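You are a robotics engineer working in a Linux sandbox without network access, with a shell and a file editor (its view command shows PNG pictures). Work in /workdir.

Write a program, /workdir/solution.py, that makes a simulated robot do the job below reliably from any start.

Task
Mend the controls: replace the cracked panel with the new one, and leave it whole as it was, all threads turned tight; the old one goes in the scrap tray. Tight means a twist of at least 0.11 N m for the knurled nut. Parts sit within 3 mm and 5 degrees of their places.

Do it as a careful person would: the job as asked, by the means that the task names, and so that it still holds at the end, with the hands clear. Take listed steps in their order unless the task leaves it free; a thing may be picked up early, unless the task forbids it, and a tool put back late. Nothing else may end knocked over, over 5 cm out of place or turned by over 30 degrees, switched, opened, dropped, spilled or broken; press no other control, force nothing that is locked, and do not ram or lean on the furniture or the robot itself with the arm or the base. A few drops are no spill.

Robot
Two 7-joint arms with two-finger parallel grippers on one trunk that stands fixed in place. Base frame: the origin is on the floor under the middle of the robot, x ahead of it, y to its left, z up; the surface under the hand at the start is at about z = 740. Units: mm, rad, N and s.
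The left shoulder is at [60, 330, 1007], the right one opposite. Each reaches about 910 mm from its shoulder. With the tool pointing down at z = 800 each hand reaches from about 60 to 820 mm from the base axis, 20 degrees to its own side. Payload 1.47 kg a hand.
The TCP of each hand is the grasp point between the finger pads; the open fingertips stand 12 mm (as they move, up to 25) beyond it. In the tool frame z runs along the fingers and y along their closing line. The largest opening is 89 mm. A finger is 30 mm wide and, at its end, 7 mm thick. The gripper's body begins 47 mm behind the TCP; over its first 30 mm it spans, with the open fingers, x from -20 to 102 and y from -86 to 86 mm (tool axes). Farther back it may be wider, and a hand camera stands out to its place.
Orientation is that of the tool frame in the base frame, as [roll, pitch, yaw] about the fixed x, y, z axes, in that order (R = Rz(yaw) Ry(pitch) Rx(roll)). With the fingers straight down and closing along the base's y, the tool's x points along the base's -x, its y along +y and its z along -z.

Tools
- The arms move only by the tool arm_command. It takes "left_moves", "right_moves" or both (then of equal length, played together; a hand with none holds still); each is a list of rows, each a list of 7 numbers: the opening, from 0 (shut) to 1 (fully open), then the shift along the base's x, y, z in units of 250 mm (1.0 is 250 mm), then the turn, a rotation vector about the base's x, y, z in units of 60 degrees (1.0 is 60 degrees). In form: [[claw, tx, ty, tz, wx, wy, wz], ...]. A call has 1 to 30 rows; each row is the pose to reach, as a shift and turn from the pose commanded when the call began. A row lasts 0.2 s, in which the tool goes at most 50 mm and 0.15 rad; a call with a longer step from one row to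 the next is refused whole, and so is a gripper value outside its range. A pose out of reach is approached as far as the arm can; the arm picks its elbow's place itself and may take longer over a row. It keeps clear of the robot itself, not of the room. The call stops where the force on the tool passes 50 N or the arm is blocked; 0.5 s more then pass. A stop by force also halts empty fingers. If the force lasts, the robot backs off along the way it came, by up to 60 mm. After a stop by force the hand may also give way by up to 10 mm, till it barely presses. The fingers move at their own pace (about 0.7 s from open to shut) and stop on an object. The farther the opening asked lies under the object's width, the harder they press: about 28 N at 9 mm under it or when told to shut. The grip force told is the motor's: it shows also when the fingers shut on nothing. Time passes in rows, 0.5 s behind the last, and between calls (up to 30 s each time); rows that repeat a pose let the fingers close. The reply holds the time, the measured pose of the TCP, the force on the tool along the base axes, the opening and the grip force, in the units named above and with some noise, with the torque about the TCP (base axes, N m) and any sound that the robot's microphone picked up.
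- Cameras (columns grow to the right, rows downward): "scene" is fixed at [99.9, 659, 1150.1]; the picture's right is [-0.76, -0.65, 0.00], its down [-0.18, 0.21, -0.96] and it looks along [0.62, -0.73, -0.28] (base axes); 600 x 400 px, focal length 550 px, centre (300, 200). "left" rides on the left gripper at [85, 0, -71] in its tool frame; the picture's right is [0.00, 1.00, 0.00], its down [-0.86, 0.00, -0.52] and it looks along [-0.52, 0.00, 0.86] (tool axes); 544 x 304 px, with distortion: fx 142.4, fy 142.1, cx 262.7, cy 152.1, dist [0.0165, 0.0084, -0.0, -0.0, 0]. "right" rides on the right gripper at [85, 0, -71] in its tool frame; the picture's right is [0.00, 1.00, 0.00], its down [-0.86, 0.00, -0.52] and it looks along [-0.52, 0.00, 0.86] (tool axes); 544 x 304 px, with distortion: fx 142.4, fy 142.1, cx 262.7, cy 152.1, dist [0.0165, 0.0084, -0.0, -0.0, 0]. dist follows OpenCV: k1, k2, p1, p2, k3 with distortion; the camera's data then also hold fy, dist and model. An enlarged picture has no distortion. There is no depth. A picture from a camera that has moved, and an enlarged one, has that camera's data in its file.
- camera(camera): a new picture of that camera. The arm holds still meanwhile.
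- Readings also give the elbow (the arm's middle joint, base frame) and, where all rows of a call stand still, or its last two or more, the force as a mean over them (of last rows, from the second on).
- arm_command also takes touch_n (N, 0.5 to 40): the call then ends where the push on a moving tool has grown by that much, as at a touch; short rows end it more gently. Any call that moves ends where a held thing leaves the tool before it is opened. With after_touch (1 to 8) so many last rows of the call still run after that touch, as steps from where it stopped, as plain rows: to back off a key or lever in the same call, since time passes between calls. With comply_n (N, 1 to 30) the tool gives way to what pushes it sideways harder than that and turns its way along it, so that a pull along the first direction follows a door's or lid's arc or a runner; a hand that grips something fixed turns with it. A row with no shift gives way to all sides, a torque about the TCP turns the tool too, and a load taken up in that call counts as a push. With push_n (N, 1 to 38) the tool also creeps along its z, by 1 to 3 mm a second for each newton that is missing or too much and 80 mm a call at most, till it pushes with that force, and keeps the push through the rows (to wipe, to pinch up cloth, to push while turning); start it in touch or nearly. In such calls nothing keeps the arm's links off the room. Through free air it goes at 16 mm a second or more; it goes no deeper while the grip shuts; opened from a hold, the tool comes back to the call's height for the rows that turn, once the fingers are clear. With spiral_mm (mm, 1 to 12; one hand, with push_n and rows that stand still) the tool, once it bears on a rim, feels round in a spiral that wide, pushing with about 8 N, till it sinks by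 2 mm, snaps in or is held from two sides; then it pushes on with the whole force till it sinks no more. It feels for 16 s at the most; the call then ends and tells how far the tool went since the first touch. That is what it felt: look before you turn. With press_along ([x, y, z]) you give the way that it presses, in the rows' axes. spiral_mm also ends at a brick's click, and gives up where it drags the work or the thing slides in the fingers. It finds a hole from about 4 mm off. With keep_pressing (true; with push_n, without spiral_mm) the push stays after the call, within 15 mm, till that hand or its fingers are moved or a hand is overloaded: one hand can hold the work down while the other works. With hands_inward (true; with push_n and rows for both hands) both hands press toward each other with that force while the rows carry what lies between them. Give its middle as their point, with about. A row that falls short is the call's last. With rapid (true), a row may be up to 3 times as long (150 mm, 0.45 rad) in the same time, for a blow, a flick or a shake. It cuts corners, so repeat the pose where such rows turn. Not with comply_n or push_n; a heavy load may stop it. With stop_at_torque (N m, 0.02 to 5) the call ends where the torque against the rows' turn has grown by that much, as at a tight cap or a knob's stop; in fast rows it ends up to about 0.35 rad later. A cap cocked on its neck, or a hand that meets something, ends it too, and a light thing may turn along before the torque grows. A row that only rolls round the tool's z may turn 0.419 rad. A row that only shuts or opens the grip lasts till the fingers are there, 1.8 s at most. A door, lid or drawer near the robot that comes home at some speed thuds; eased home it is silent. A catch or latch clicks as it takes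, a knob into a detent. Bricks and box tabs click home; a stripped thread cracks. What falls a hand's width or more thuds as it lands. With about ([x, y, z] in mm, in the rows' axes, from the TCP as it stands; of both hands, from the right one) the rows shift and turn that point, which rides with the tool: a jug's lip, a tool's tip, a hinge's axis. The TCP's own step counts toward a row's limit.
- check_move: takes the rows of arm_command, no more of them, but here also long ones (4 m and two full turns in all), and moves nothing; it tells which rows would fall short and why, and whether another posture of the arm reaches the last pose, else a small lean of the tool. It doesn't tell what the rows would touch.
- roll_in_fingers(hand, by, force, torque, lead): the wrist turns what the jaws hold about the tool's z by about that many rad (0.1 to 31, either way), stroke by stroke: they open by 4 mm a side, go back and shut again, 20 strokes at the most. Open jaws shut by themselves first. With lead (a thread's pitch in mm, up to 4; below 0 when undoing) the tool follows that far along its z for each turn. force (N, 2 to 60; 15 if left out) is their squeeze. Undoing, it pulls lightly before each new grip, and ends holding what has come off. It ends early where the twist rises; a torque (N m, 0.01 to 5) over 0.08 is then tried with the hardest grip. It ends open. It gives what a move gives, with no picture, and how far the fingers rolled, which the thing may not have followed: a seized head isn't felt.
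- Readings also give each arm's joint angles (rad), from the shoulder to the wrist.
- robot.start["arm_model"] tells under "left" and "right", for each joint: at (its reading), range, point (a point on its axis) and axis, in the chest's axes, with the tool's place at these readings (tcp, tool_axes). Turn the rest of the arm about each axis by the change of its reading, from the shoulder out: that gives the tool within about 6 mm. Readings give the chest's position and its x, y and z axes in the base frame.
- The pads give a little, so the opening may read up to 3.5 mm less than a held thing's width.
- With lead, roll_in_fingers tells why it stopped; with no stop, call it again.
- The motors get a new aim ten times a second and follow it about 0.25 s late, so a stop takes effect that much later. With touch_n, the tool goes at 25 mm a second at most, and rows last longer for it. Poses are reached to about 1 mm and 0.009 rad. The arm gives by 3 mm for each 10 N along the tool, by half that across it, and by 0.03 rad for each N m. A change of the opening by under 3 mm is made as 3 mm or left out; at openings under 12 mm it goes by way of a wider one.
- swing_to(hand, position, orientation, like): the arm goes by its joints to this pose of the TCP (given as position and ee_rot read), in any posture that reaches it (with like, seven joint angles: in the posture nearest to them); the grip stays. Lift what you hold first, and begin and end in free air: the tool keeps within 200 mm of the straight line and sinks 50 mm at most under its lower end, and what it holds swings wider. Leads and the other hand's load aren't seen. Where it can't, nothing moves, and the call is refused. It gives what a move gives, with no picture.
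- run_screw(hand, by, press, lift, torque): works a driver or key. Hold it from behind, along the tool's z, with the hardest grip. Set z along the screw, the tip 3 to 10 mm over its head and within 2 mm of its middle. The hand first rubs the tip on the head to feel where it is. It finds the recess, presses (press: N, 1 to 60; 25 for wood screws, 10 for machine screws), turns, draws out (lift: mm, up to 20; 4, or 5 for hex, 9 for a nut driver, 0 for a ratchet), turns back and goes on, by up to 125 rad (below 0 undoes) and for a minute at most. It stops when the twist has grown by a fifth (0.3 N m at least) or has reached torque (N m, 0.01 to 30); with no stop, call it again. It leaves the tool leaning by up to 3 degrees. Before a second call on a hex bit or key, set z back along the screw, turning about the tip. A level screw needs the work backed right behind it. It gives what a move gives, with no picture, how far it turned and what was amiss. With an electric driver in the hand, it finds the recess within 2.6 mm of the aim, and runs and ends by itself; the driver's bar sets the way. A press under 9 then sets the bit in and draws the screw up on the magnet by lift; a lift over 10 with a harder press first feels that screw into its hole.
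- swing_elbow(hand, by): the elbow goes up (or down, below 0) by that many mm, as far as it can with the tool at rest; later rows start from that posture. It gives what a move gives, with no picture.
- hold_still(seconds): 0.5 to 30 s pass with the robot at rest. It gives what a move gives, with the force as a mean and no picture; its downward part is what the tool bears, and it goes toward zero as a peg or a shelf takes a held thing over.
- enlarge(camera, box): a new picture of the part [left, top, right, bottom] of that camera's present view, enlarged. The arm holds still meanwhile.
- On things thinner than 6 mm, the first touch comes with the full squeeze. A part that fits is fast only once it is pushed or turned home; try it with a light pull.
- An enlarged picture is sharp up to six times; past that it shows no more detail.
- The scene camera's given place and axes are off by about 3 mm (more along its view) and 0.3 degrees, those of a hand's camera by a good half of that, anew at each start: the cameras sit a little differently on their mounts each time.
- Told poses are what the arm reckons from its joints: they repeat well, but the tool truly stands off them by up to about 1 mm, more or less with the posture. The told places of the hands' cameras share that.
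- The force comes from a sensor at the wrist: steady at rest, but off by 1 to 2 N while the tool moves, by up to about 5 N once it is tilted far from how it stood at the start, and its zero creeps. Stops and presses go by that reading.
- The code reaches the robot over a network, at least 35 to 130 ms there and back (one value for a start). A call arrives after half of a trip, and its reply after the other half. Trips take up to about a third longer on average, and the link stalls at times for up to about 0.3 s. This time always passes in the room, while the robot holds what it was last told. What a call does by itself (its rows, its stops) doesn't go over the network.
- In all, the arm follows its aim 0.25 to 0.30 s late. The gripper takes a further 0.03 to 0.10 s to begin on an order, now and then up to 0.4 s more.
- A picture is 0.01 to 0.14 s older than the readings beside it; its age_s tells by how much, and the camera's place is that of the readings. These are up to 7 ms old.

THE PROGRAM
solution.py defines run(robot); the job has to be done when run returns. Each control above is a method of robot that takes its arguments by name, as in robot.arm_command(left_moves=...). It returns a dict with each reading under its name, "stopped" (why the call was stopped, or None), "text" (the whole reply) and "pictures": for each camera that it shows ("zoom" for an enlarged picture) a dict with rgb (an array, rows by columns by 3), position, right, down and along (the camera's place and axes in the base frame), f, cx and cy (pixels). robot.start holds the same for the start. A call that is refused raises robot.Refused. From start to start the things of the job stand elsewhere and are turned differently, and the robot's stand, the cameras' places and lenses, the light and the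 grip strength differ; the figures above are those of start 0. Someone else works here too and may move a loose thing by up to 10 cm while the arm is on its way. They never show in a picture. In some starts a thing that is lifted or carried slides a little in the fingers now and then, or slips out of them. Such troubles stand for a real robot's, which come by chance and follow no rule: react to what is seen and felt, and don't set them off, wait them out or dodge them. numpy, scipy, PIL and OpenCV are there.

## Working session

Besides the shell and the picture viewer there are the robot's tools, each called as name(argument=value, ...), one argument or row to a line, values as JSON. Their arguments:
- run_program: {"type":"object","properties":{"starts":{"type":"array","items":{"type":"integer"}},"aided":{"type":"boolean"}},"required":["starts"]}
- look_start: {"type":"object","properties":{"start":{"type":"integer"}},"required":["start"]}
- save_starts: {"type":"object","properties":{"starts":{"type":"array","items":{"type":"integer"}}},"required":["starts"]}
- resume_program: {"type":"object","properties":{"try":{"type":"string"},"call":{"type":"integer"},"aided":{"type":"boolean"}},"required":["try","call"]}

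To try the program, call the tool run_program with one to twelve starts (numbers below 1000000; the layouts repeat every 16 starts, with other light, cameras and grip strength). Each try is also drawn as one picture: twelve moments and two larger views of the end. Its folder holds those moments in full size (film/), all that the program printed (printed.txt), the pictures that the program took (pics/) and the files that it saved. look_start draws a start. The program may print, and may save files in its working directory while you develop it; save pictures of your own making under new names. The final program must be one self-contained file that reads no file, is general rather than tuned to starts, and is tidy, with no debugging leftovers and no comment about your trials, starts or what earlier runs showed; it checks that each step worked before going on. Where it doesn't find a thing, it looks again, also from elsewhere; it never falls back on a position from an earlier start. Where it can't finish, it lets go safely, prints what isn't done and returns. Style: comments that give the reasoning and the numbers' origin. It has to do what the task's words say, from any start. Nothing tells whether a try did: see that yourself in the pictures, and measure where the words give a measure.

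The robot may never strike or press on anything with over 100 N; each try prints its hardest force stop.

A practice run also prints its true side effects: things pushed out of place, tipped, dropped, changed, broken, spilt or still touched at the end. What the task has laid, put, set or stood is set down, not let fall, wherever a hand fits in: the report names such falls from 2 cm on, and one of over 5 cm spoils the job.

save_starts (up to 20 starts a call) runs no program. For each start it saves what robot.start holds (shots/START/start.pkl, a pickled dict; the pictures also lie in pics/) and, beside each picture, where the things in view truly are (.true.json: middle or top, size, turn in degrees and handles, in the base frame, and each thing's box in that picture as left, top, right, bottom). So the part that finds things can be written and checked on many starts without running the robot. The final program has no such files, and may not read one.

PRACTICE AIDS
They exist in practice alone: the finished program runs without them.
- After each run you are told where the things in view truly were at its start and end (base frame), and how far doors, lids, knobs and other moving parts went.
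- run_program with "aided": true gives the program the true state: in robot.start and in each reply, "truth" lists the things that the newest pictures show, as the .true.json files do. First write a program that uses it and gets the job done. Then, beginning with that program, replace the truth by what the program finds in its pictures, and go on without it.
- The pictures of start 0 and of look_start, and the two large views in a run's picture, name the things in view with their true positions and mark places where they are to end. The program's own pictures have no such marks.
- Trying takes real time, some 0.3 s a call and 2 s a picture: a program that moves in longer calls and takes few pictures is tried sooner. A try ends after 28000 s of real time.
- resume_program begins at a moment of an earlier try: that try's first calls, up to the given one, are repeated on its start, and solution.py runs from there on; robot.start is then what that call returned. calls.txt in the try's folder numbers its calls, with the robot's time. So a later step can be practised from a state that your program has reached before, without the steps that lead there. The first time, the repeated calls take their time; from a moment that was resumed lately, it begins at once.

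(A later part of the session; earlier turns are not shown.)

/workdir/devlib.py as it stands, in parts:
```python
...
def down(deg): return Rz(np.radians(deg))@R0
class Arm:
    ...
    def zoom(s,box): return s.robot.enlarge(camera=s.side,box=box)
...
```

View /workdir/tmp/a.png

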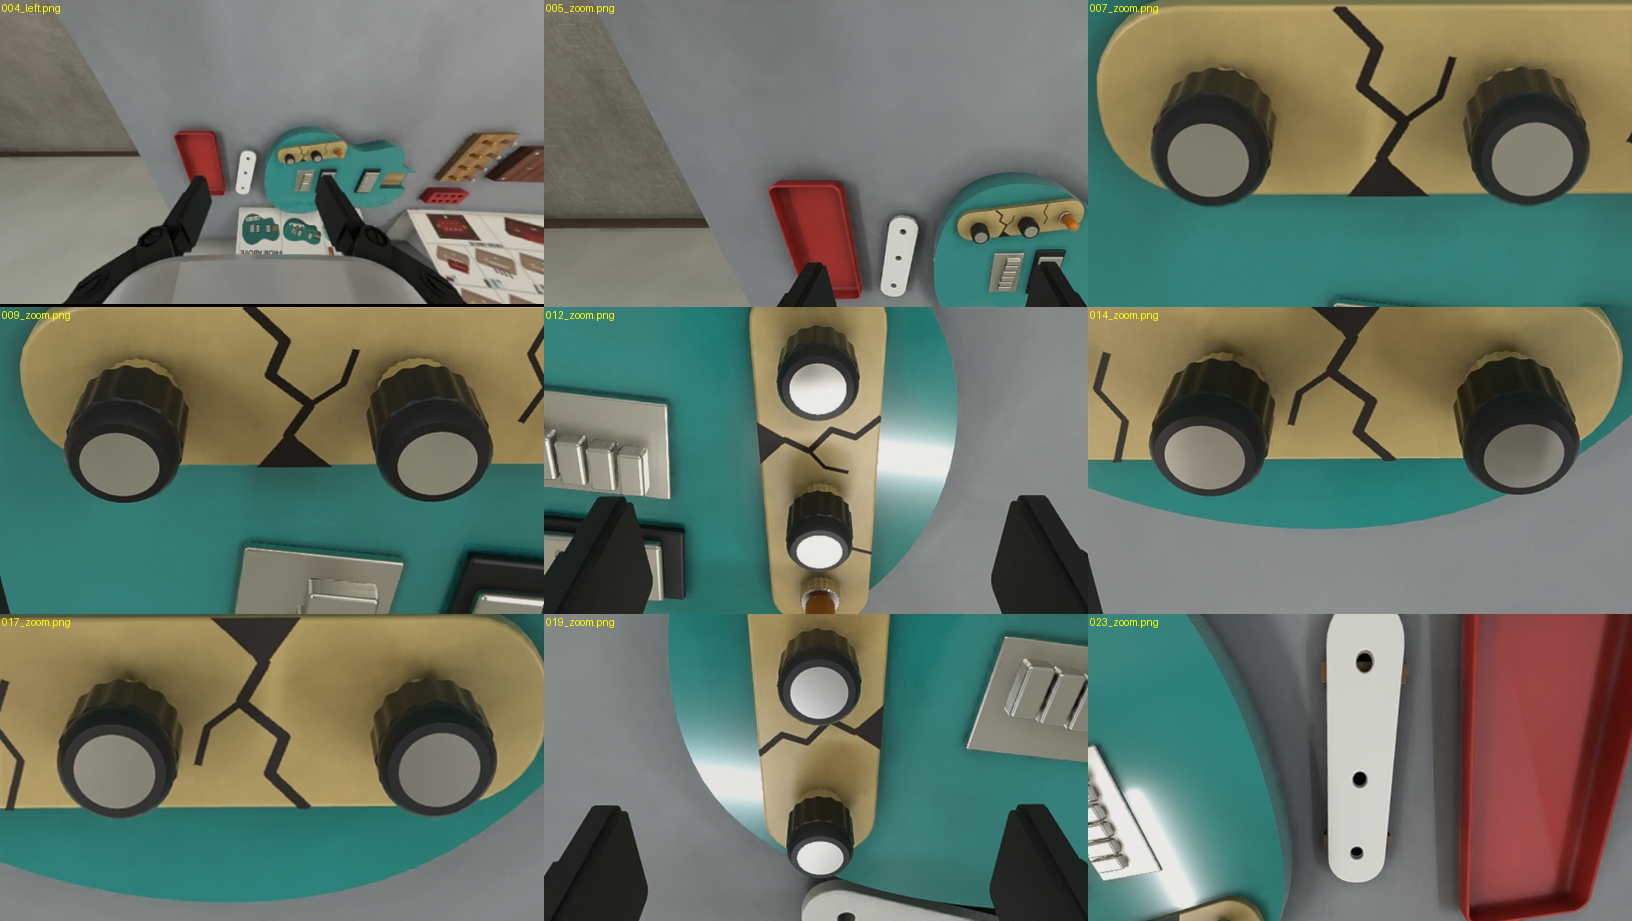

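View /workdir/tmp/b.png

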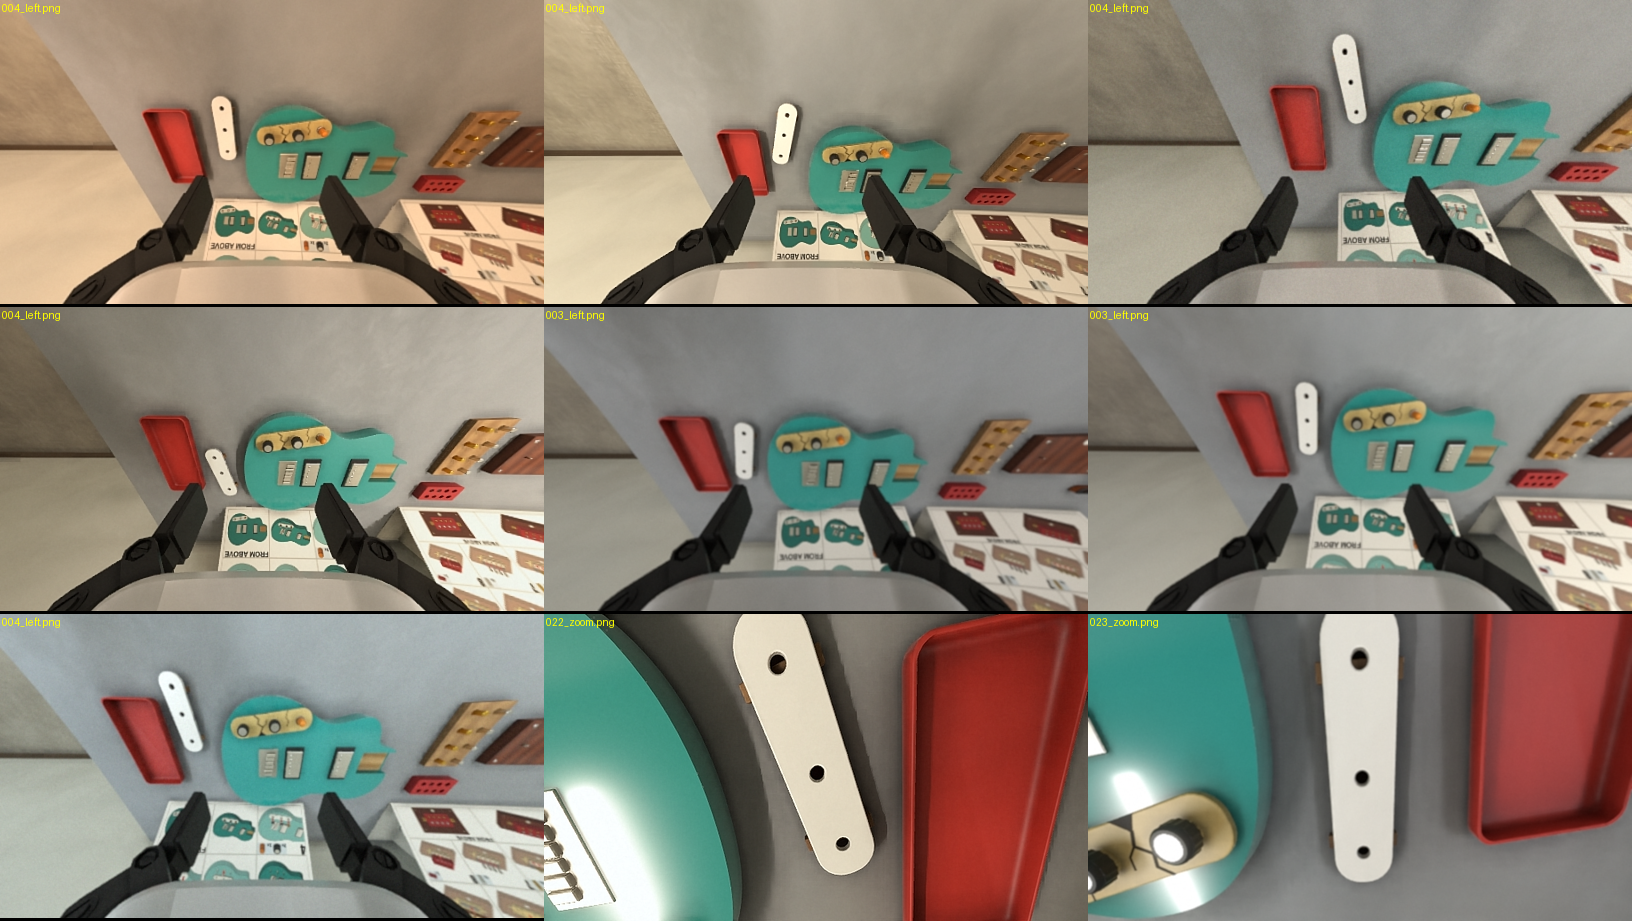

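```bash
cd /workdir; cat > vis0.py <<'EOF'
import numpy as np, cv2, json, glob
from PIL import Image
from scipy.optimize import least_squares
from scipy.spatial.transform import Rotation as Rot
np.set_printoptions(precision=2,suppress=True,linewidth=200)
def load(f):
    d=json.load(open(f[:-4]+'.json')); d['rgb']=np.array(Image.open(f).convert('RGB')); return d
class View:
    def __init__(s,pic,mount=np.zeros(6)):
        s.pic=pic
        A=np.array([pic['right'],pic['down'],pic['along']],float)
        s.eye=np.array(pic['position'],float)+A.T@mount[:3]
        s.axes=Rot.from_rotvec(mount[3:]).as_matrix()@A
    def project(s,P):
        p=s.pic; q=(np.asarray(P,float)-s.eye)@s.axes.T
        x=q[...,0]/q[...,2]; y=q[...,1]/q[...,2]
        if 'dist' in p:
            r2=x*x+y*y; k=1+p['dist'][0]*r2+p['dist'][1]*r2*r2; x=x*k; y=y*k
        return np.stack([p['cx']+p['f']*x-0.5,p['cy']+p.get('fy',p['f'])*y-0.5],-1)
    def ortho(s,c,half,res):
        n=int(round(half/res)); t=np.arange(-n,n+1)*res
        X,Y=np.meshgrid(c[0]+t,c[1]+t); uv=s.project(np.stack([X,Y,np.full_like(X,c[2])],-1)).astype(np.float32)
        return cv2.remap(s.pic['rgb'],uv[...,0],uv[...,1],cv2.INTER_LINEAR,borderMode=cv2.BORDER_CONSTANT)
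def disc(v,c,r,search=5,res=0.15):
    im=v.ortho(c,r+search+3,res); g=cv2.GaussianBlur(im.astype(np.float32).mean(2),(0,0),1.2)
    gx=cv2.Sobel(g,cv2.CV_32F,1,0); gy=cv2.Sobel(g,cv2.CV_32F,0,1); m=np.hypot(gx,gy); w=1/(m+20)
    k=int((r+1)/res); X,Y=np.meshgrid(np.arange(-k,k+1),np.arange(-k,k+1)); D=np.hypot(X,Y)+1e-9
    ring=np.exp(-.5*((D*res-r)/.4)**2); ring/=ring.sum()
    sc=-(cv2.filter2D(gx*w,-1,ring*X/D)+cv2.filter2D(gy*w,-1,ring*Y/D))
    j,i=np.unravel_index(sc.argmax(),sc.shape); cx,cy,rr=float(i),float(j),r/res
    a=np.linspace(0,2*np.pi,72,endpoint=False)
    for it in range(2):
        t=rr+np.arange(-8,8.01,.25)
        pr=cv2.remap(g,(cx+np.outer(np.cos(a),t)).astype(np.float32),(cy+np.outer(np.sin(a),t)).astype(np.float32),cv2.INTER_CUBIC)
        d=np.maximum(-np.gradient(pr,axis=1),0)**3; e=(d*t).sum(1)/(d.sum(1)+1e-9)
        px=cx+e*np.cos(a); py=cy+e*np.sin(a)
        o=least_squares(lambda q:np.hypot(px-q[0],py-q[1])-q[2],[cx,cy,rr],loss='cauchy',f_scale=1); cx,cy,rr=o.x
    n=im.shape[0]//2
    return np.array([c[0]+(cx-n)*res,c[1]+(cy-n)*res,c[2]]),rr*res,sc.max(),np.median(abs(o.fun))*res
if __name__=='__main__':
  for s in [1,4,5,6,9,12,14,15]:
    T=json.load(open(f'shots/{s}/pics/000_left.true.json'))['things']+json.load(open(f'shots/{s}/pics/000_scene.true.json'))['things']
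    K=np.array(sorted({tuple(t['centre']) for t in T if t['name']=='black knob'},key=lambda c:c[1]))+[0,0,9]
    fs=sorted(glob.glob(f'runs/011_start{s}/pics/*zoom.png'))[1:7]
    obs=[]; rs=[]
    for f in fs:
        p=load(f); v=View(p)
        for k in range(2):
            c,r,sc,e=disc(v,K[k],7.5); obs.append((p,k,v.project(c))); rs.append((r,sc,e))
    def res(x):
        out=[(View(p,x[:6]).project(x[6+3*k:9+3*k])-uv)*np.linalg.norm(K[k]-p['position'])/p['f'] for p,k,uv in obs]
        return np.r_[np.concatenate(out)/0.15,x[:3]/1.7,x[3:6]/0.003]
    o=least_squares(res,np.r_[np.zeros(6),K.ravel()],x_scale=np.r_[1,1,1,.002,.002,.002,np.ones(6)])
    x=o.x; P=x[6:].reshape(2,3)
    rr=[disc(View(p,x[:6]),P[k],7.5)[1] for p,k,uv in obs]
    print(s,'t',x[:3],'w',x[3:6]*1000,'dP',(P-K).ravel(),'sep',round(np.linalg.norm(P[0]-P[1]),2),'rms',round(np.sqrt(np.mean((o.fun[:-6]*.15)**2)),3),'r',np.mean(rr).round(2),np.std(rr).round(2),'minsc',np.min(np.array(rs)[:,1]).round(2))
EOF
python3 vis0.py
```

```text
1 t [-2.45  0.08  0.07] w [1.5  2.   0.53] dP [-1.18 -1.45 -1.65 -0.36 -0.96 -1.66] sep 60.05 rms 0.095 r 7.53 0.02 minsc 0.51
4 t [-0.98  0.49  0.41] w [2.11 2.71 1.3 ] dP [-0.09 -0.94  0.38  0.79 -0.46  0.43] sep 60.03 rms 0.083 r 7.51 0.01 minsc 0.48
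5 t [-0.58 -1.55 -0.95] w [-0.81 -0.49 -0.52] dP [ 0.97  0.69 -3.56  0.36  1.06 -3.53] sep 59.99 rms 0.089 r 7.53 0.02 minsc 0.55
6 t [-0.52 -0.75 -0.25] w [ 0.62 -1.32 -0.91] dP [-0.3  -1.27 -1.38  0.29 -0.78 -1.35] sep 60.08 rms 0.099 r 7.55 0.03 minsc 0.61
9 t [1.28 0.65 0.32] w [ 1.42 -0.12  0.42] dP [ 1.29 -0.44  0.29  0.83  0.04  0.29] sep 60.07 rms 0.062 r 7.52 0.02 minsc 0.47
12 t [ 0.69 -0.55 -0.49] w [-0.38 -2.51 -1.35] dP [-0.74 -0.9  -0.11 -0.23 -0.53 -0.06] sep 59.98 rms 0.077 r 7.57 0.03 minsc 0.65
14 t [ 0.18 -0.95 -0.63] w [0.96 1.04 0.62] dP [-0.55 -1.41 -1.34  0.29 -0.83 -1.4 ] sep 60.13 rms 0.07 r 7.58 0.03 minsc 0.64
15 t [-1.4  -0.71 -0.34] w [-0.64  0.46 -0.07] dP [-0.15 -0.14 -0.18  0.58  0.29 -0.14] sep 60.01 rms 0.125 r 7.56 0.04 minsc 0.67
```

```bash
cd /workdir
mkdir -p src; cat > src/a_head.py <<'EOF'
"""Replace the guitar's cracked control panel.

Order of work, the leaflet's steps backwards and then forwards: pull off the two
knobs and the switch tip, undo the three nuts, lay the cracked panel in the scrap
tray, lower the new panel over the posts, turn the nuts tight, and press knobs
and tip on till they click.  Loose parts wait on the bench meanwhile.

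Units: mm, N, N m, rad.  Everything is located in the hand cameras' pictures.
"""
import cv2
import numpy as np
from scipy.optimize import least_squares
from scipy.spatial.transform import Rotation

# ---- The parts, as measured in close pictures and by touch --------------------
BENCH_Z = 740.0                      # as told; replaced by the height that is felt
BODY_H = 40.0                        # guitar's top over the bench
PANEL_L, PANEL_W, PANEL_H = 160.0, 42.0, 8.0
REST_H = 10.0                        # the new panel waits on two bars this high
HOLES = np.array([-54.0, 6.0, 56.0])  # from the panel's middle: knob, knob, switch
HOLE_R = 4.5
TRAY_L, TRAY_W, TRAY_H, TRAY_FLOOR = 210.0, 95.0, 25.0, 4.0
# Heights over the guitar's top: the thread ends where a cap's foot sits when home.
THREAD_TOP, SHAFT_TOP = 16.0, 28.0
PITCH = 1.25
KNOB_H, KNOB_DISC_R = 18.0, 7.53     # a knob bears a bright disc on its black top

# ---- The robot ----------------------------------------------------------------
FULL_GAP = 88.8
FINGER_HALF_WIDTH = 15.0
# The fingers swing on links: how far the tips stand beyond the TCP at each opening.
TIP_GAPS = [0.0, 12.0, 23.0, 30.0, 42.0, 60.0, 88.8]
TIP_LENGTHS = [24.3, 25.3, 25.4, 25.0, 23.8, 21.2, 12.4]
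# From the arm model: the wrist lies 247 behind the TCP and 76 off the tool's axis,
# and at most 649 from the shoulder; a nearly straight elbow tracks badly.
WRIST_BACK, WRIST_SIDE, WRIST_REACH = 247.0, 76.0, 630.0
UP = np.array([0.0, 0.0, 1.0])


class Unfinished(Exception):
    """The job cannot go on."""


class Lost(Exception):
    """What the fingers held is no longer in them."""


def tip_length(gap):
    return float(np.interp(gap, TIP_GAPS, TIP_LENGTHS))


def heading(angle):
    return np.array([np.cos(angle), np.sin(angle), 0.0])


def bearing(vector):
    return float(np.arctan2(vector[1], vector[0]))


def wrap(angle):
    return (angle + np.pi) % (2 * np.pi) - np.pi


def at(point, z):
    return np.array([point[0], point[1], z], float)


def apart(a, b):
    """Distance as seen from above."""
    return float(np.hypot(a[0] - b[0], a[1] - b[1]))


def tool_axes(yaw, lean=0.0):
    """Fingers down.  heading(yaw) points away from the hand's camera, the jaws
    close across it, and a lean takes the wrist that way."""
    return Rotation.from_euler("yz", [lean, yaw]).as_matrix() @ np.diag([-1.0, 1.0, -1.0])

EOF
cat > t_col.py <<'EOF'
from vis0 import *
ims=[]
for s in [1,4,5,6,9,12,14,15]:
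    f=sorted(glob.glob(f'runs/011_start{s}/pics/*_left.png'))[1]
    v=View(load(f)); T={t['name']:t for c in ['scene','left','right'] for t in json.load(open(f'shots/{s}/pics/000_{c}.true.json'))['things'] if 'centre' in t}
    def col(p): 
        u=v.project(p); return v.pic['rgb'][int(round(u[1])),int(round(u[0]))].astype(float)
    o=v.ortho(np.array([500,50,740.]),330,2.5); tab=np.median(o.reshape(-1,3),0)
    c=np.array(T['cracked panel']['centre']); n=np.array(T['new panel']['centre']); a=np.radians(T['new panel']['yaw'])
    g=o[:, :110].reshape(-1,3)/tab
    print(s,'tab',tab,'tan',col(c+[-4,30,4]+np.array([-10,8,0]))/tab,'teal',col(c+[45,-70,-4])/tab,'white',col(n+[25*np.cos(a),25*np.sin(a),4])/tab,'red',col(T['scrap tray']['centre'])/tab,'tab range',np.percentile(g.mean(1),[1,99]))
    ims.append(o)
Image.fromarray(np.vstack([np.hstack(ims[:4]),np.hstack(ims[4:])])).save('tmp/a.png')
EOF
python3 t_col.py
```

```text
1 tab [ 84. 120.  95.] tan [2.58 1.36 0.92] teal [0.85 1.11 1.12] white [3.04 1.92 2.01] red [2.55 0.57 0.56] tab range [0.   1.56]
4 tab [120. 128. 107.] tan [1.64 1.26 0.84] teal [0.55 1.11 1.12] white [2.12 1.95 2.05] red [1.8  0.56 0.54] tab range [0.   1.46]
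5 tab [102. 120. 112.] tan [1.65 1.23 0.84] teal [0.51 1.06 1.08] white [2.07 1.77 1.83] red [1.57 0.44 0.43] tab range [0.   1.34]
6 tab [104. 123. 113.] tan [1.91 1.39 1.  ] teal [0.6  1.15 1.12] white [2.18 1.8  1.84] red [1.79 0.51 0.5 ] tab range [0.   1.42]
9 tab [ 94. 123. 107.] tan [2.27 1.46 1.02] teal [0.68 1.14 1.13] white [2.44 1.79 1.85] red [1.81 0.39 0.35] tab range [0.   1.62]
12 tab [ 68. 119. 111.] tan [2.54 1.25 0.86] teal [0.76 1.07 1.07] white [3.15 1.78 1.85] red [2.43 0.51 0.5 ] tab range [0.   1.51]
14 tab [ 76. 122. 114.] tan [2.49 1.35 0.92] teal [0.71 1.1  1.1 ] white [2.96 1.81 1.85] red [2.24 0.51 0.49] tab range [0.   1.66]
15 tab [ 74. 144. 138.] tan [2.74 1.29 0.9 ] teal [0.88 1.1  1.11] white [3.2  1.71 1.76] red [2.46 0.54 0.56] tab range [0.   1.63]
```

View /workdir/tmp/a.png

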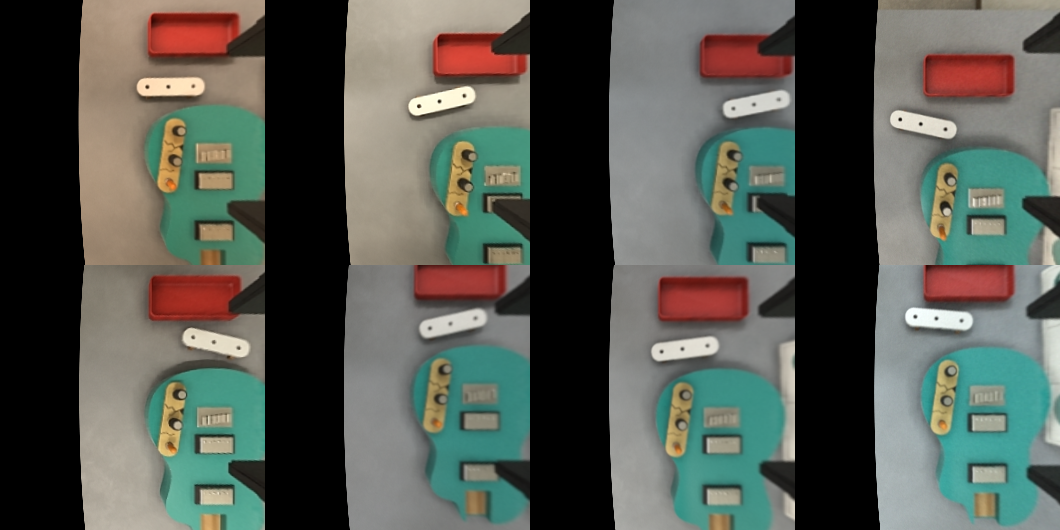

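```bash
cd /workdir; cat > src/b_vision.py <<'EOF'

# ---- Pictures -----------------------------------------------------------------
class View:
    """A picture with its camera; `mount` corrects the told place and axes."""

    def __init__(self, picture, mount=np.zeros(6), grey=np.ones(3)):
        self.picture = picture
        told = np.array([picture["right"], picture["down"], picture["along"]], float)
        self.eye = np.array(picture["position"], float) + mount[:3] @ told
        self.axes = Rotation.from_rotvec(mount[3:]).as_matrix() @ told
        self.grey = np.asarray(grey, np.float32)

    def rgb(self):
        """Colours relative to the bench's grey, which takes out light and cast."""
        return self.picture["rgb"].astype(np.float32) / self.grey

    def project(self, points):
        lens = self.picture
        local = (np.asarray(points, float) - self.eye) @ self.axes.T
        xy = local[..., :2] / np.maximum(local[..., 2:], 1.0)
        if lens.get("dist") is not None:
            r2 = (xy ** 2).sum(-1, keepdims=True)
            xy = xy * (1 + lens["dist"][0] * r2 + lens["dist"][1] * r2 ** 2)
        return xy * [lens["f"], lens.get("fy", lens["f"])] + [lens["cx"] - 0.5, lens["cy"] - 0.5]

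    def pixel_size(self, point):
        return float((np.asarray(point) - self.eye) @ self.axes[2]) / self.picture["f"]

    def sample(self, image, points):
        """Values of the image where a 2-D array of points shows; 0 outside of it."""
        uv = np.clip(self.project(points), -9.0, 9000.0).astype(np.float32)
        return cv2.remap(image, uv[..., 0], uv[..., 1], cv2.INTER_LINEAR)


class Plan:
    """A view redrawn to scale from above, true for what lies at the centre's height."""

    def __init__(self, view, centre, half, scale):
        steps = np.arange(-round(half / scale), round(half / scale) + 1) * scale
        x, y = np.meshgrid(centre[0] + steps, centre[1] + steps)
        self.points = np.dstack([x, y, np.full_like(x, centre[2])])
        self.scale = scale
        self.rgb = view.sample(view.rgb(), self.points)
        r, g, b = np.moveaxis(self.rgb + 0.02, 2, 0)
        self.bright = self.rgb.mean(2)
        lit = self.bright > 0.35
        neutral = (abs(np.log(r / g)) < 0.17) & (abs(np.log(b / g)) < 0.17)
        # The limits lie about halfway between the colours of the things.
        self.teal = lit & (g > 1.45 * r) & (b > 1.3 * r)
        self.tan = lit & (g > 1.3 * b) & (r > g) & (r < 1.5 * g)
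        self.orange = lit & (r > 1.55 * g) & (g > 1.6 * b)
        self.red = lit & (r > 1.7 * g) & (g < 1.4 * b)
        self.white = neutral & (self.bright > 1.38)
        self.bench = neutral & (self.bright > 0.55) & ~self.white

    def round_kernel(self, diameter):
        size = 2 * int(diameter / self.scale / 2) + 1
        return cv2.getStructuringElement(cv2.MORPH_ELLIPSE, (size, size))

    def bars(self, mask, bridge, length, width, slack):
        """Patches of about that size, with gaps up to `bridge` closed:
        (middle, direction, patch) of each, the best fitting first."""
        closed = cv2.morphologyEx(mask.astype(np.uint8), cv2.MORPH_CLOSE, self.round_kernel(bridge))
        count, labels = cv2.connectedComponents(closed)
        found = []
        for label in range(1, count):
            patch = labels == label
            if patch.sum() * self.scale ** 2 < 0.3 * length * width:
                continue
            corners = self.points[patch][:, :2].astype(np.float32)
            middle, sides, degrees = cv2.minAreaRect(corners)
            misfit = max(abs(max(sides) - length), abs(min(sides) - width))
            if misfit < slack:
                direction = np.radians(degrees + (90 if sides[1] > sides[0] else 0))
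                found.append((misfit, at(middle, self.points[0, 0, 2]), direction, patch))
        return [item[1:] for item in sorted(found, key=lambda item: item[0])]

    def share_around(self, patch, mask):
        ring = cv2.dilate(patch.astype(np.uint8), self.round_kernel(24)).astype(bool) & ~patch
        return mask[ring].mean()


def bench_grey(picture, hand):
    """The bench fills most of what a hand's camera sees under the hand."""
    pixels = Plan(View(picture), at(hand, BENCH_Z), 250, 5).rgb.reshape(-1, 3)
    high, low = pixels.max(1), pixels.min(1)
    return np.median(pixels[(high > 50) & (low > 0.62 * high)], axis=0)


def circle(radius, height, sign=0, middle=0.0, spread=np.pi, count=48):
    """An arc of an upright round part's outline, as rows of point, tangent, outward
    direction and sign (+1: brighter inside, -1: darker inside, 0: either)."""
    angles = middle + spread * np.linspace(-1, 1, count, endpoint=False) + spread / count
    outward = np.array([heading(angle) for angle in angles])
    return np.c_[outward * radius + UP * height, np.cross(UP, outward), outward, np.full(count, sign)]


def flanks(radius, low, high, toward_eye, sign=0, count=10):
    """The two straight edges that an upright cylinder shows; rows as in circle()."""
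    sides = [heading(toward_eye + np.pi / 2), heading(toward_eye - np.pi / 2)]
    return np.array([[*(side * radius + UP * height), *UP, *side, sign]
                     for side in sides for height in np.linspace(low, high, count)])


def match(view, image, outline, guess, span, rise=0.0, blur=0.3, knee=0.25):
    """Slide an outline over the image, up to `span` sideways and `rise` in height.

    Returns the place where most of it lies on edges, and that share (0 to 1).
    Edge strength saturates above `knee` per mm, so that glints don't outvote shape.
    """
    size = view.pixel_size(guess)
    smooth = cv2.GaussianBlur(image, (0, 0), max(0.7, blur / size))
    slope = np.dstack(np.gradient(smooth)[::-1]) / size
    points, tangents, outward, signs = outline[:, :3], outline[:, 3:6], outline[:, 6:9], outline[:, 9]
    uv = view.project(guess + points)
    normals = (view.project(guess + points + 0.1 * tangents) - uv)[:, ::-1] * [1, -1]
    normals /= np.linalg.norm(normals, axis=1, keepdims=True)
    normals *= np.sign(((view.project(guess + points + 0.1 * outward) - uv) * normals).sum(1))[:, None]
    # Height is searched along the line of sight, where only the size changes.
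    sight = (guess + points.mean(0) - view.eye)
    sight /= sight[2]
    best = np.array(guess, float)
    for reach, depth, step in ((span, rise, 0.35), (0.5, min(rise, 1.5), 0.1), (0.12, min(rise, 0.5), 0.03)):
        across = np.arange(-int(reach / step), int(reach / step) + 1) * step
        heights = np.arange(-int(depth / step / 5), int(depth / step / 5) + 1) * step * 5
        grid = np.stack(np.meshgrid(across, across, [0.0]), -1).reshape(-1, 3)
        trials = []
        for places in (best + grid + sight * height for height in heights):
            edge = -(view.sample(slope, places[:, None] + points) * normals).sum(-1)
            edge = np.where(signs == 0, abs(edge), signs * edge)
            scores = (edge / (abs(edge) + knee)).mean(1)
            trials.append((scores.max(), places[scores.argmax()]))
        score, best = max(trials, key=lambda trial: trial[0])
    return best, float(score)


def find_knob(view, foot, span, rise=0.0):
    return match(view, view.rgb().mean(2), circle(KNOB_DISC_R, KNOB_H, +1), foot, span, rise)


def find_old_panel(view, around, bench):
    """The tan panel on the teal body: its middle and the direction of the switch."""
    plan = Plan(view, at(around, bench + BODY_H + PANEL_H), 450, 2.0)
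    for middle, direction, patch in plan.bars(plan.tan, 26, PANEL_L, PANEL_W, 25):
        near = cv2.dilate(patch.astype(np.uint8), plan.round_kernel(40)).astype(bool)
        tip = plan.points[near & plan.orange]
        if plan.share_around(patch, plan.teal) > 0.4 and len(tip) >= 5:
            if (np.median(tip, axis=0) - middle) @ heading(direction) < 0:
                direction += np.pi
            return middle, direction
    return None


def find_tray(view, around, bench, half=450):
    plan = Plan(view, at(around, bench + TRAY_H), half, 2.0)
    for middle, direction, _ in plan.bars(plan.red, 12, TRAY_L, TRAY_W, 22):
        return middle, direction
    return None


def find_white_panel(view, around, half=450):
    """Rough middle and direction (either way round); `around` gives its top's height."""
    plan = Plan(view, around, half, 2.0)
    for middle, direction, _ in plan.bars(plan.white, 14, PANEL_L, PANEL_W, 22):
        return middle, direction
    return None

EOF
cat > t_sv.py <<'EOF'
import json,glob,pickle
from PIL import Image
exec(open('src/a_head.py').read()+open('src/b_vision.py').read())
np.set_printoptions(precision=2,suppress=True,linewidth=200)
def load(f):
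    d=json.load(open(f[:-4]+'.json')); d['rgb']=np.array(Image.open(f).convert('RGB')); return d
if __name__=='__main__':
  for s in [1,4,5,6,9,12,14,15]:
    st=pickle.load(open(f'shots/{s}/start.pkl','rb'))
    g=bench_grey(st['pictures']['left'],st['left_position'])
    f=sorted(glob.glob(f'runs/011_start{s}/pics/*_left.png'))[1]
    v=View(load(f),grey=g); T={t['name']:t for c in ['scene','left','right'] for t in json.load(open(f'shots/{s}/pics/000_{c}.true.json'))['things'] if 'centre' in t}
    def e(r,n): return None if r is None else (r[0][:2]-T[n]['centre'][:2],round(float(np.degrees(r[1])%360),1))
    print(s,g,'old',e(find_old_panel(v,[550,50],740),'cracked panel'),'tray',e(find_tray(v,[550,0],740),'scrap tray'),'new',e(find_white_panel(v,[550,0,758]),'new panel'),T['new panel']['yaw'])
    K=np.array(sorted({tuple(t['centre']) for c in ['scene','left'] for t in json.load(open(f'shots/{s}/pics/000_{c}.true.json'))['things'] if t['name']=='black knob'},key=lambda c:c[1]))-[0,0,9]
    v=View(load(sorted(glob.glob(f'runs/011_start{s}/pics/*zoom.png'))[2]),grey=g)
    print('    ',[(find_knob(v,k,8,r)[0]-k,round(find_knob(v,k,8,r)[1],2)) for k in K for r in (0,6)])
    fs=sorted(glob.glob(f'runs/011_start{s}/pics/*zoom.png')); v=View(load(fs[-1]),grey=g)
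    n=np.array(T['new panel']['centre'])+[0,0,4]; a=np.radians(T['new panel']['yaw'])+np.pi
    H=[match(v,v.rgb().mean(2),circle(4.5,0,-1),n+heading(a)*h,6) for h in HOLES]
    print('     holes',[round(float((h[0]-n)@heading(a)),1) for h in H],[round(h[1],2) for h in H],[round(match(v,v.rgb().mean(2),circle(r,0,-1),H[1][0],1)[1],2) for r in (4,4.25,4.5,4.75,5)])
EOF
python3 t_sv.py
```

```text
1 [133.2  114.    93.56] old (array([-2.58,  1.32]), 97.6) tray (array([-5.,  9.]), 0.0) new (array([-2.,  3.]), 0.0) -1.0
     [(array([-3.25,  1.4 ,  0.  ]), 0.8), (array([-1.6 ,  1.09, -2.05]), 0.81), (array([-2.24,  0.88,  0.  ]), 0.78), (array([-0.74,  1.68, -2.05]), 0.79)]
     holes [-52.2, 6.6, 56.2] [0.76, 0.75, 0.73] [0.74, 0.75, 0.75, 0.75, 0.74]
4 [126.67 114.    95.12] old (array([-3.16,  1.14]), 94.4) tray (array([-6.,  4.]), 180.0) new (array([-1.24,  0.97]), 167.2) -13.0
     [(array([-0.84,  0.22,  0.  ]), 0.83), (array([-0.67,  0.19, -0.2 ]), 0.83), (array([0.1 , 0.87, 0.  ]), 0.81), (array([ 0.21,  0.93, -0.15]), 0.81)]
     holes [-55.1, 4.1, 54.5] [0.78, 0.77, 0.74] [0.75, 0.77, 0.77, 0.79, 0.79]
5 [132.39 133.72 132.98] old (array([-2.04,  0.03]), 95.5) tray (array([-3.,  8.]), 180.0) new (array([0.15, 2.77]), 168.7) -11.0
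     [(array([0.03, 1.82, 0.  ]), 0.71), (array([ 2.7 ,  1.34, -3.3 ]), 0.76), (array([-0.38,  0.38,  0.  ]), 0.72), (array([ 2.1 ,  1.69, -3.35]), 0.77)]
     holes [-50.9, 7.5, 56.7] [0.72, 0.73, 0.7] [0.71, 0.72, 0.73, 0.73, 0.71]
6 [132.71 130.72 123.54] old (array([-1.02,  0.14]), 98.1) tray (array([-1.,  2.]), 180.0) new (array([ 0.62, -1.22]), 12.1) 12.0
     [(array([-0.63, -0.49,  0.  ]), 0.78), (array([ 0.29, -0.69, -1.1 ]), 0.79), (array([-0.03, -0.73,  0.  ]), 0.79), (array([ 0.88, -0.27, -1.25]), 0.8)]
     holes [-52.8, 6.4, 56.5] [0.73, 0.73, 0.7] [0.71, 0.72, 0.73, 0.73, 0.72]
9 [166.   159.99 147.29] old (array([-1.41, -1.92]), 97.6) tray (array([-1.,  4.]), 0.0) new None 13.0
     [(array([ 0.6 , -1.88,  0.  ]), 0.77), (array([ 0.85, -1.93, -0.3 ]), 0.77), (array([ 0.13, -1.37,  0.  ]), 0.8), (array([ 0.42, -1.23, -0.35]), 0.8)]
     holes [-55.5, 3.4, 53.7] [0.72, 0.71, 0.67] [0.7, 0.72, 0.72, 0.72, 0.71]
12 [135.82 136.4  133.91] old (array([-1.13, -2.02]), 97.5) tray (array([-2.,  5.]), 180.0) new (array([ 1.22, -1.99]), 167.7) -13.0
     [(array([ 0.07, -1.58,  0.  ]), 0.75), (array([-0.19, -1.53,  0.35]), 0.75), (array([ 0.48, -1.37,  0.  ]), 0.75), (array([ 0.48, -1.37,  0.  ]), 0.75)]
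     holes [-52.5, 7.0, 57.1] [0.71, 0.71, 0.68] [0.7, 0.71, 0.71, 0.7, 0.68]
14 [134.65 134.82 130.34] old (array([-0.19, -0.16]), 97.7) tray (array([-2.,  6.]), 0.0) new (array([-0.02,  0.83]), 172.6) -7.0
     [(array([-0.6 , -1.12,  0.  ]), 0.75), (array([ 0.18, -1.27, -0.9 ]), 0.76), (array([ 0.42, -1.27,  0.  ]), 0.77), (array([ 0.88, -1.04, -0.65]), 0.77)]
     holes [-52.8, 6.7, 56.5] [0.71, 0.71, 0.68] [0.7, 0.71, 0.71, 0.7, 0.68]
15 [169.84 179.02 177.8 ] old (array([0.66, 2.23]), 97.8) tray (array([-1., 10.]), 180.0) new None 5.0
     [(array([0.1 , 1.33, 0.  ]), 0.76), (array([0.1 , 1.33, 0.  ]), 0.76), (array([0.88, 1.65, 0.  ]), 0.77), (array([0.88, 1.65, 0.  ]), 0.77)]
     holes [-52.5, 7.0, 57.1] [0.7, 0.69, 0.66] [0.68, 0.69, 0.69, 0.68, 0.66]
```

```bash
cd /workdir && ls -la . src runs && cat src/a_head.py
```

```text
.:
total 68
drwxr-xr-x  8 agent agent 4096 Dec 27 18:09 .
drwxr-xr-x 22 root  root  4096 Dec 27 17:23 ..
-rw-r--r--  1 agent agent 3001 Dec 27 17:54 devlib.py
-rw-r--r--  1 agent agent 1124 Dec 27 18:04 exp.py
-rw-r--r--  1 agent agent  394 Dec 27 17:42 mont.py
drwxr-xr-x  2 agent agent 4096 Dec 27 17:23 pics
drwxr-xr-x 19 agent agent 4096 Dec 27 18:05 runs
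drwxr-xr-x 18 agent agent 4096 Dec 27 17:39 shots
-rw-r--r--  1 agent agent 4125 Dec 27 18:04 solution.py
drwxr-xr-x  2 agent agent 4096 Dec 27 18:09 src
drwxr-xr-x  3 agent agent 4096 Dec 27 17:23 start0
-rw-r--r--  1 agent agent  966 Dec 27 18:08 t_col.py
-rw-r--r--  1 agent agent 1835 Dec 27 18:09 t_sv.py
drwxr-xr-x  2 agent agent 4096 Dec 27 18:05 tmp
-rw-r--r--  1 agent agent 3518 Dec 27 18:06 vis0.py

runs:
total 76
drwxr-xr-x 19 agent agent 4096 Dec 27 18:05 .
drwxr-xr-x  8 agent agent 4096 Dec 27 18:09 ..
drwxr-xr-x  4 agent agent 4096 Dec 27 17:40 002_start0
drwxr-xr-x  4 agent agent 4096 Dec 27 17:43 003_start0
drwxr-xr-x  4 agent agent 4096 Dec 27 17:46 004_start0
drwxr-xr-x  4 agent agent 4096 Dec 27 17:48 005_start0
drwxr-xr-x  4 agent agent 4096 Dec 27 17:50 006_start0
drwxr-xr-x  4 agent agent 4096 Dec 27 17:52 007_start0
drwxr-xr-x  4 agent agent 4096 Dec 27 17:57 008_start0
drwxr-xr-x  4 agent agent 4096 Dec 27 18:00 009_start0
drwxr-xr-x  4 agent agent 4096 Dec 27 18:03 010_start0
drwxr-xr-x  4 agent agent 4096 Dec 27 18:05 011_start1
drwxr-xr-x  4 agent agent 4096 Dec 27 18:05 011_start12
drwxr-xr-x  4 agent agent 4096 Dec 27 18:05 011_start14
drwxr-xr-x  4 agent agent 4096 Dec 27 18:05 011_start15
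drwxr-xr-x  4 agent agent 4096 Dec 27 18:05 011_start4
drwxr-xr-x  4 agent agent 4096 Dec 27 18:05 011_start5
drwxr-xr-x  4 agent agent 4096 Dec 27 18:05 011_start6
drwxr-xr-x  4 agent agent 4096 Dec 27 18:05 011_start9

src:
total 24
drwxr-xr-x 2 agent agent 4096 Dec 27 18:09 .
drwxr-xr-x 8 agent agent 4096 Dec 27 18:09 ..
-rw-r--r-- 1 agent agent 2747 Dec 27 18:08 a_head.py
-rw-r--r-- 1 agent agent 8434 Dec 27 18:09 b_vision.py
"""Replace the guitar's cracked control panel.

Order of work, the leaflet's steps backwards and then forwards: pull off the two
knobs and the switch tip, undo the three nuts, lay the cracked panel in the scrap
tray, lower the new panel over the posts, turn the nuts tight, and press knobs
and tip on till they click.  Loose parts wait on the bench meanwhile.

Units: mm, N, N m, rad.  Everything is located in the hand cameras' pictures.
"""
import cv2
import numpy as np
from scipy.optimize import least_squares
from scipy.spatial.transform import Rotation

# ---- The parts, as measured in close pictures and by touch --------------------
BENCH_Z = 740.0                      # as told; replaced by the height that is felt
BODY_H = 40.0                        # guitar's top over the bench
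PANEL_L, PANEL_W, PANEL_H = 160.0, 42.0, 8.0
REST_H = 10.0                        # the new panel waits on two bars this high
HOLES = np.array([-54.0, 6.0, 56.0])  # from the panel's middle: knob, knob, switch
HOLE_R = 4.5
TRAY_L, TRAY_W, TRAY_H, TRAY_FLOOR = 210.0, 95.0, 25.0, 4.0
# Heights over the guitar's top: the thread ends where a cap's foot sits when home.
THREAD_TOP, SHAFT_TOP = 16.0, 28.0
PITCH = 1.25
KNOB_H, KNOB_DISC_R = 18.0, 7.53     # a knob bears a bright disc on its black top

# ---- The robot ----------------------------------------------------------------
FULL_GAP = 88.8
FINGER_HALF_WIDTH = 15.0
# The fingers swing on links: how far the tips stand beyond the TCP at each opening.
TIP_GAPS = [0.0, 12.0, 23.0, 30.0, 42.0, 60.0, 88.8]
TIP_LENGTHS = [24.3, 25.3, 25.4, 25.0, 23.8, 21.2, 12.4]
# From the arm model: the wrist lies 247 behind the TCP and 76 off the tool's axis,
# and at most 649 from the shoulder; a nearly straight elbow tracks badly.
WRIST_BACK, WRIST_SIDE, WRIST_REACH = 247.0, 76.0, 630.0
UP = np.array([0.0, 0.0, 1.0])


class Unfinished(Exception):
    """The job cannot go on."""


class Lost(Exception):
    """What the fingers held is no longer in them."""


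def tip_length(gap):
    return float(np.interp(gap, TIP_GAPS, TIP_LENGTHS))


def heading(angle):
    return np.array([np.cos(angle), np.sin(angle), 0.0])


def bearing(vector):
    return float(np.arctan2(vector[1], vector[0]))


def wrap(angle):
    return (angle + np.pi) % (2 * np.pi) - np.pi


def at(point, z):
    return np.array([point[0], point[1], z], float)


def apart(a, b):
    """Distance as seen from above."""
    return float(np.hypot(a[0] - b[0], a[1] - b[1]))


def tool_axes(yaw, lean=0.0):
    """Fingers down.  heading(yaw) points away from the hand's camera, the jaws
    close across it, and a lean takes the wrist that way."""
    return Rotation.from_euler("yz", [lean, yaw]).as_matrix() @ np.diag([-1.0, 1.0, -1.0])
```

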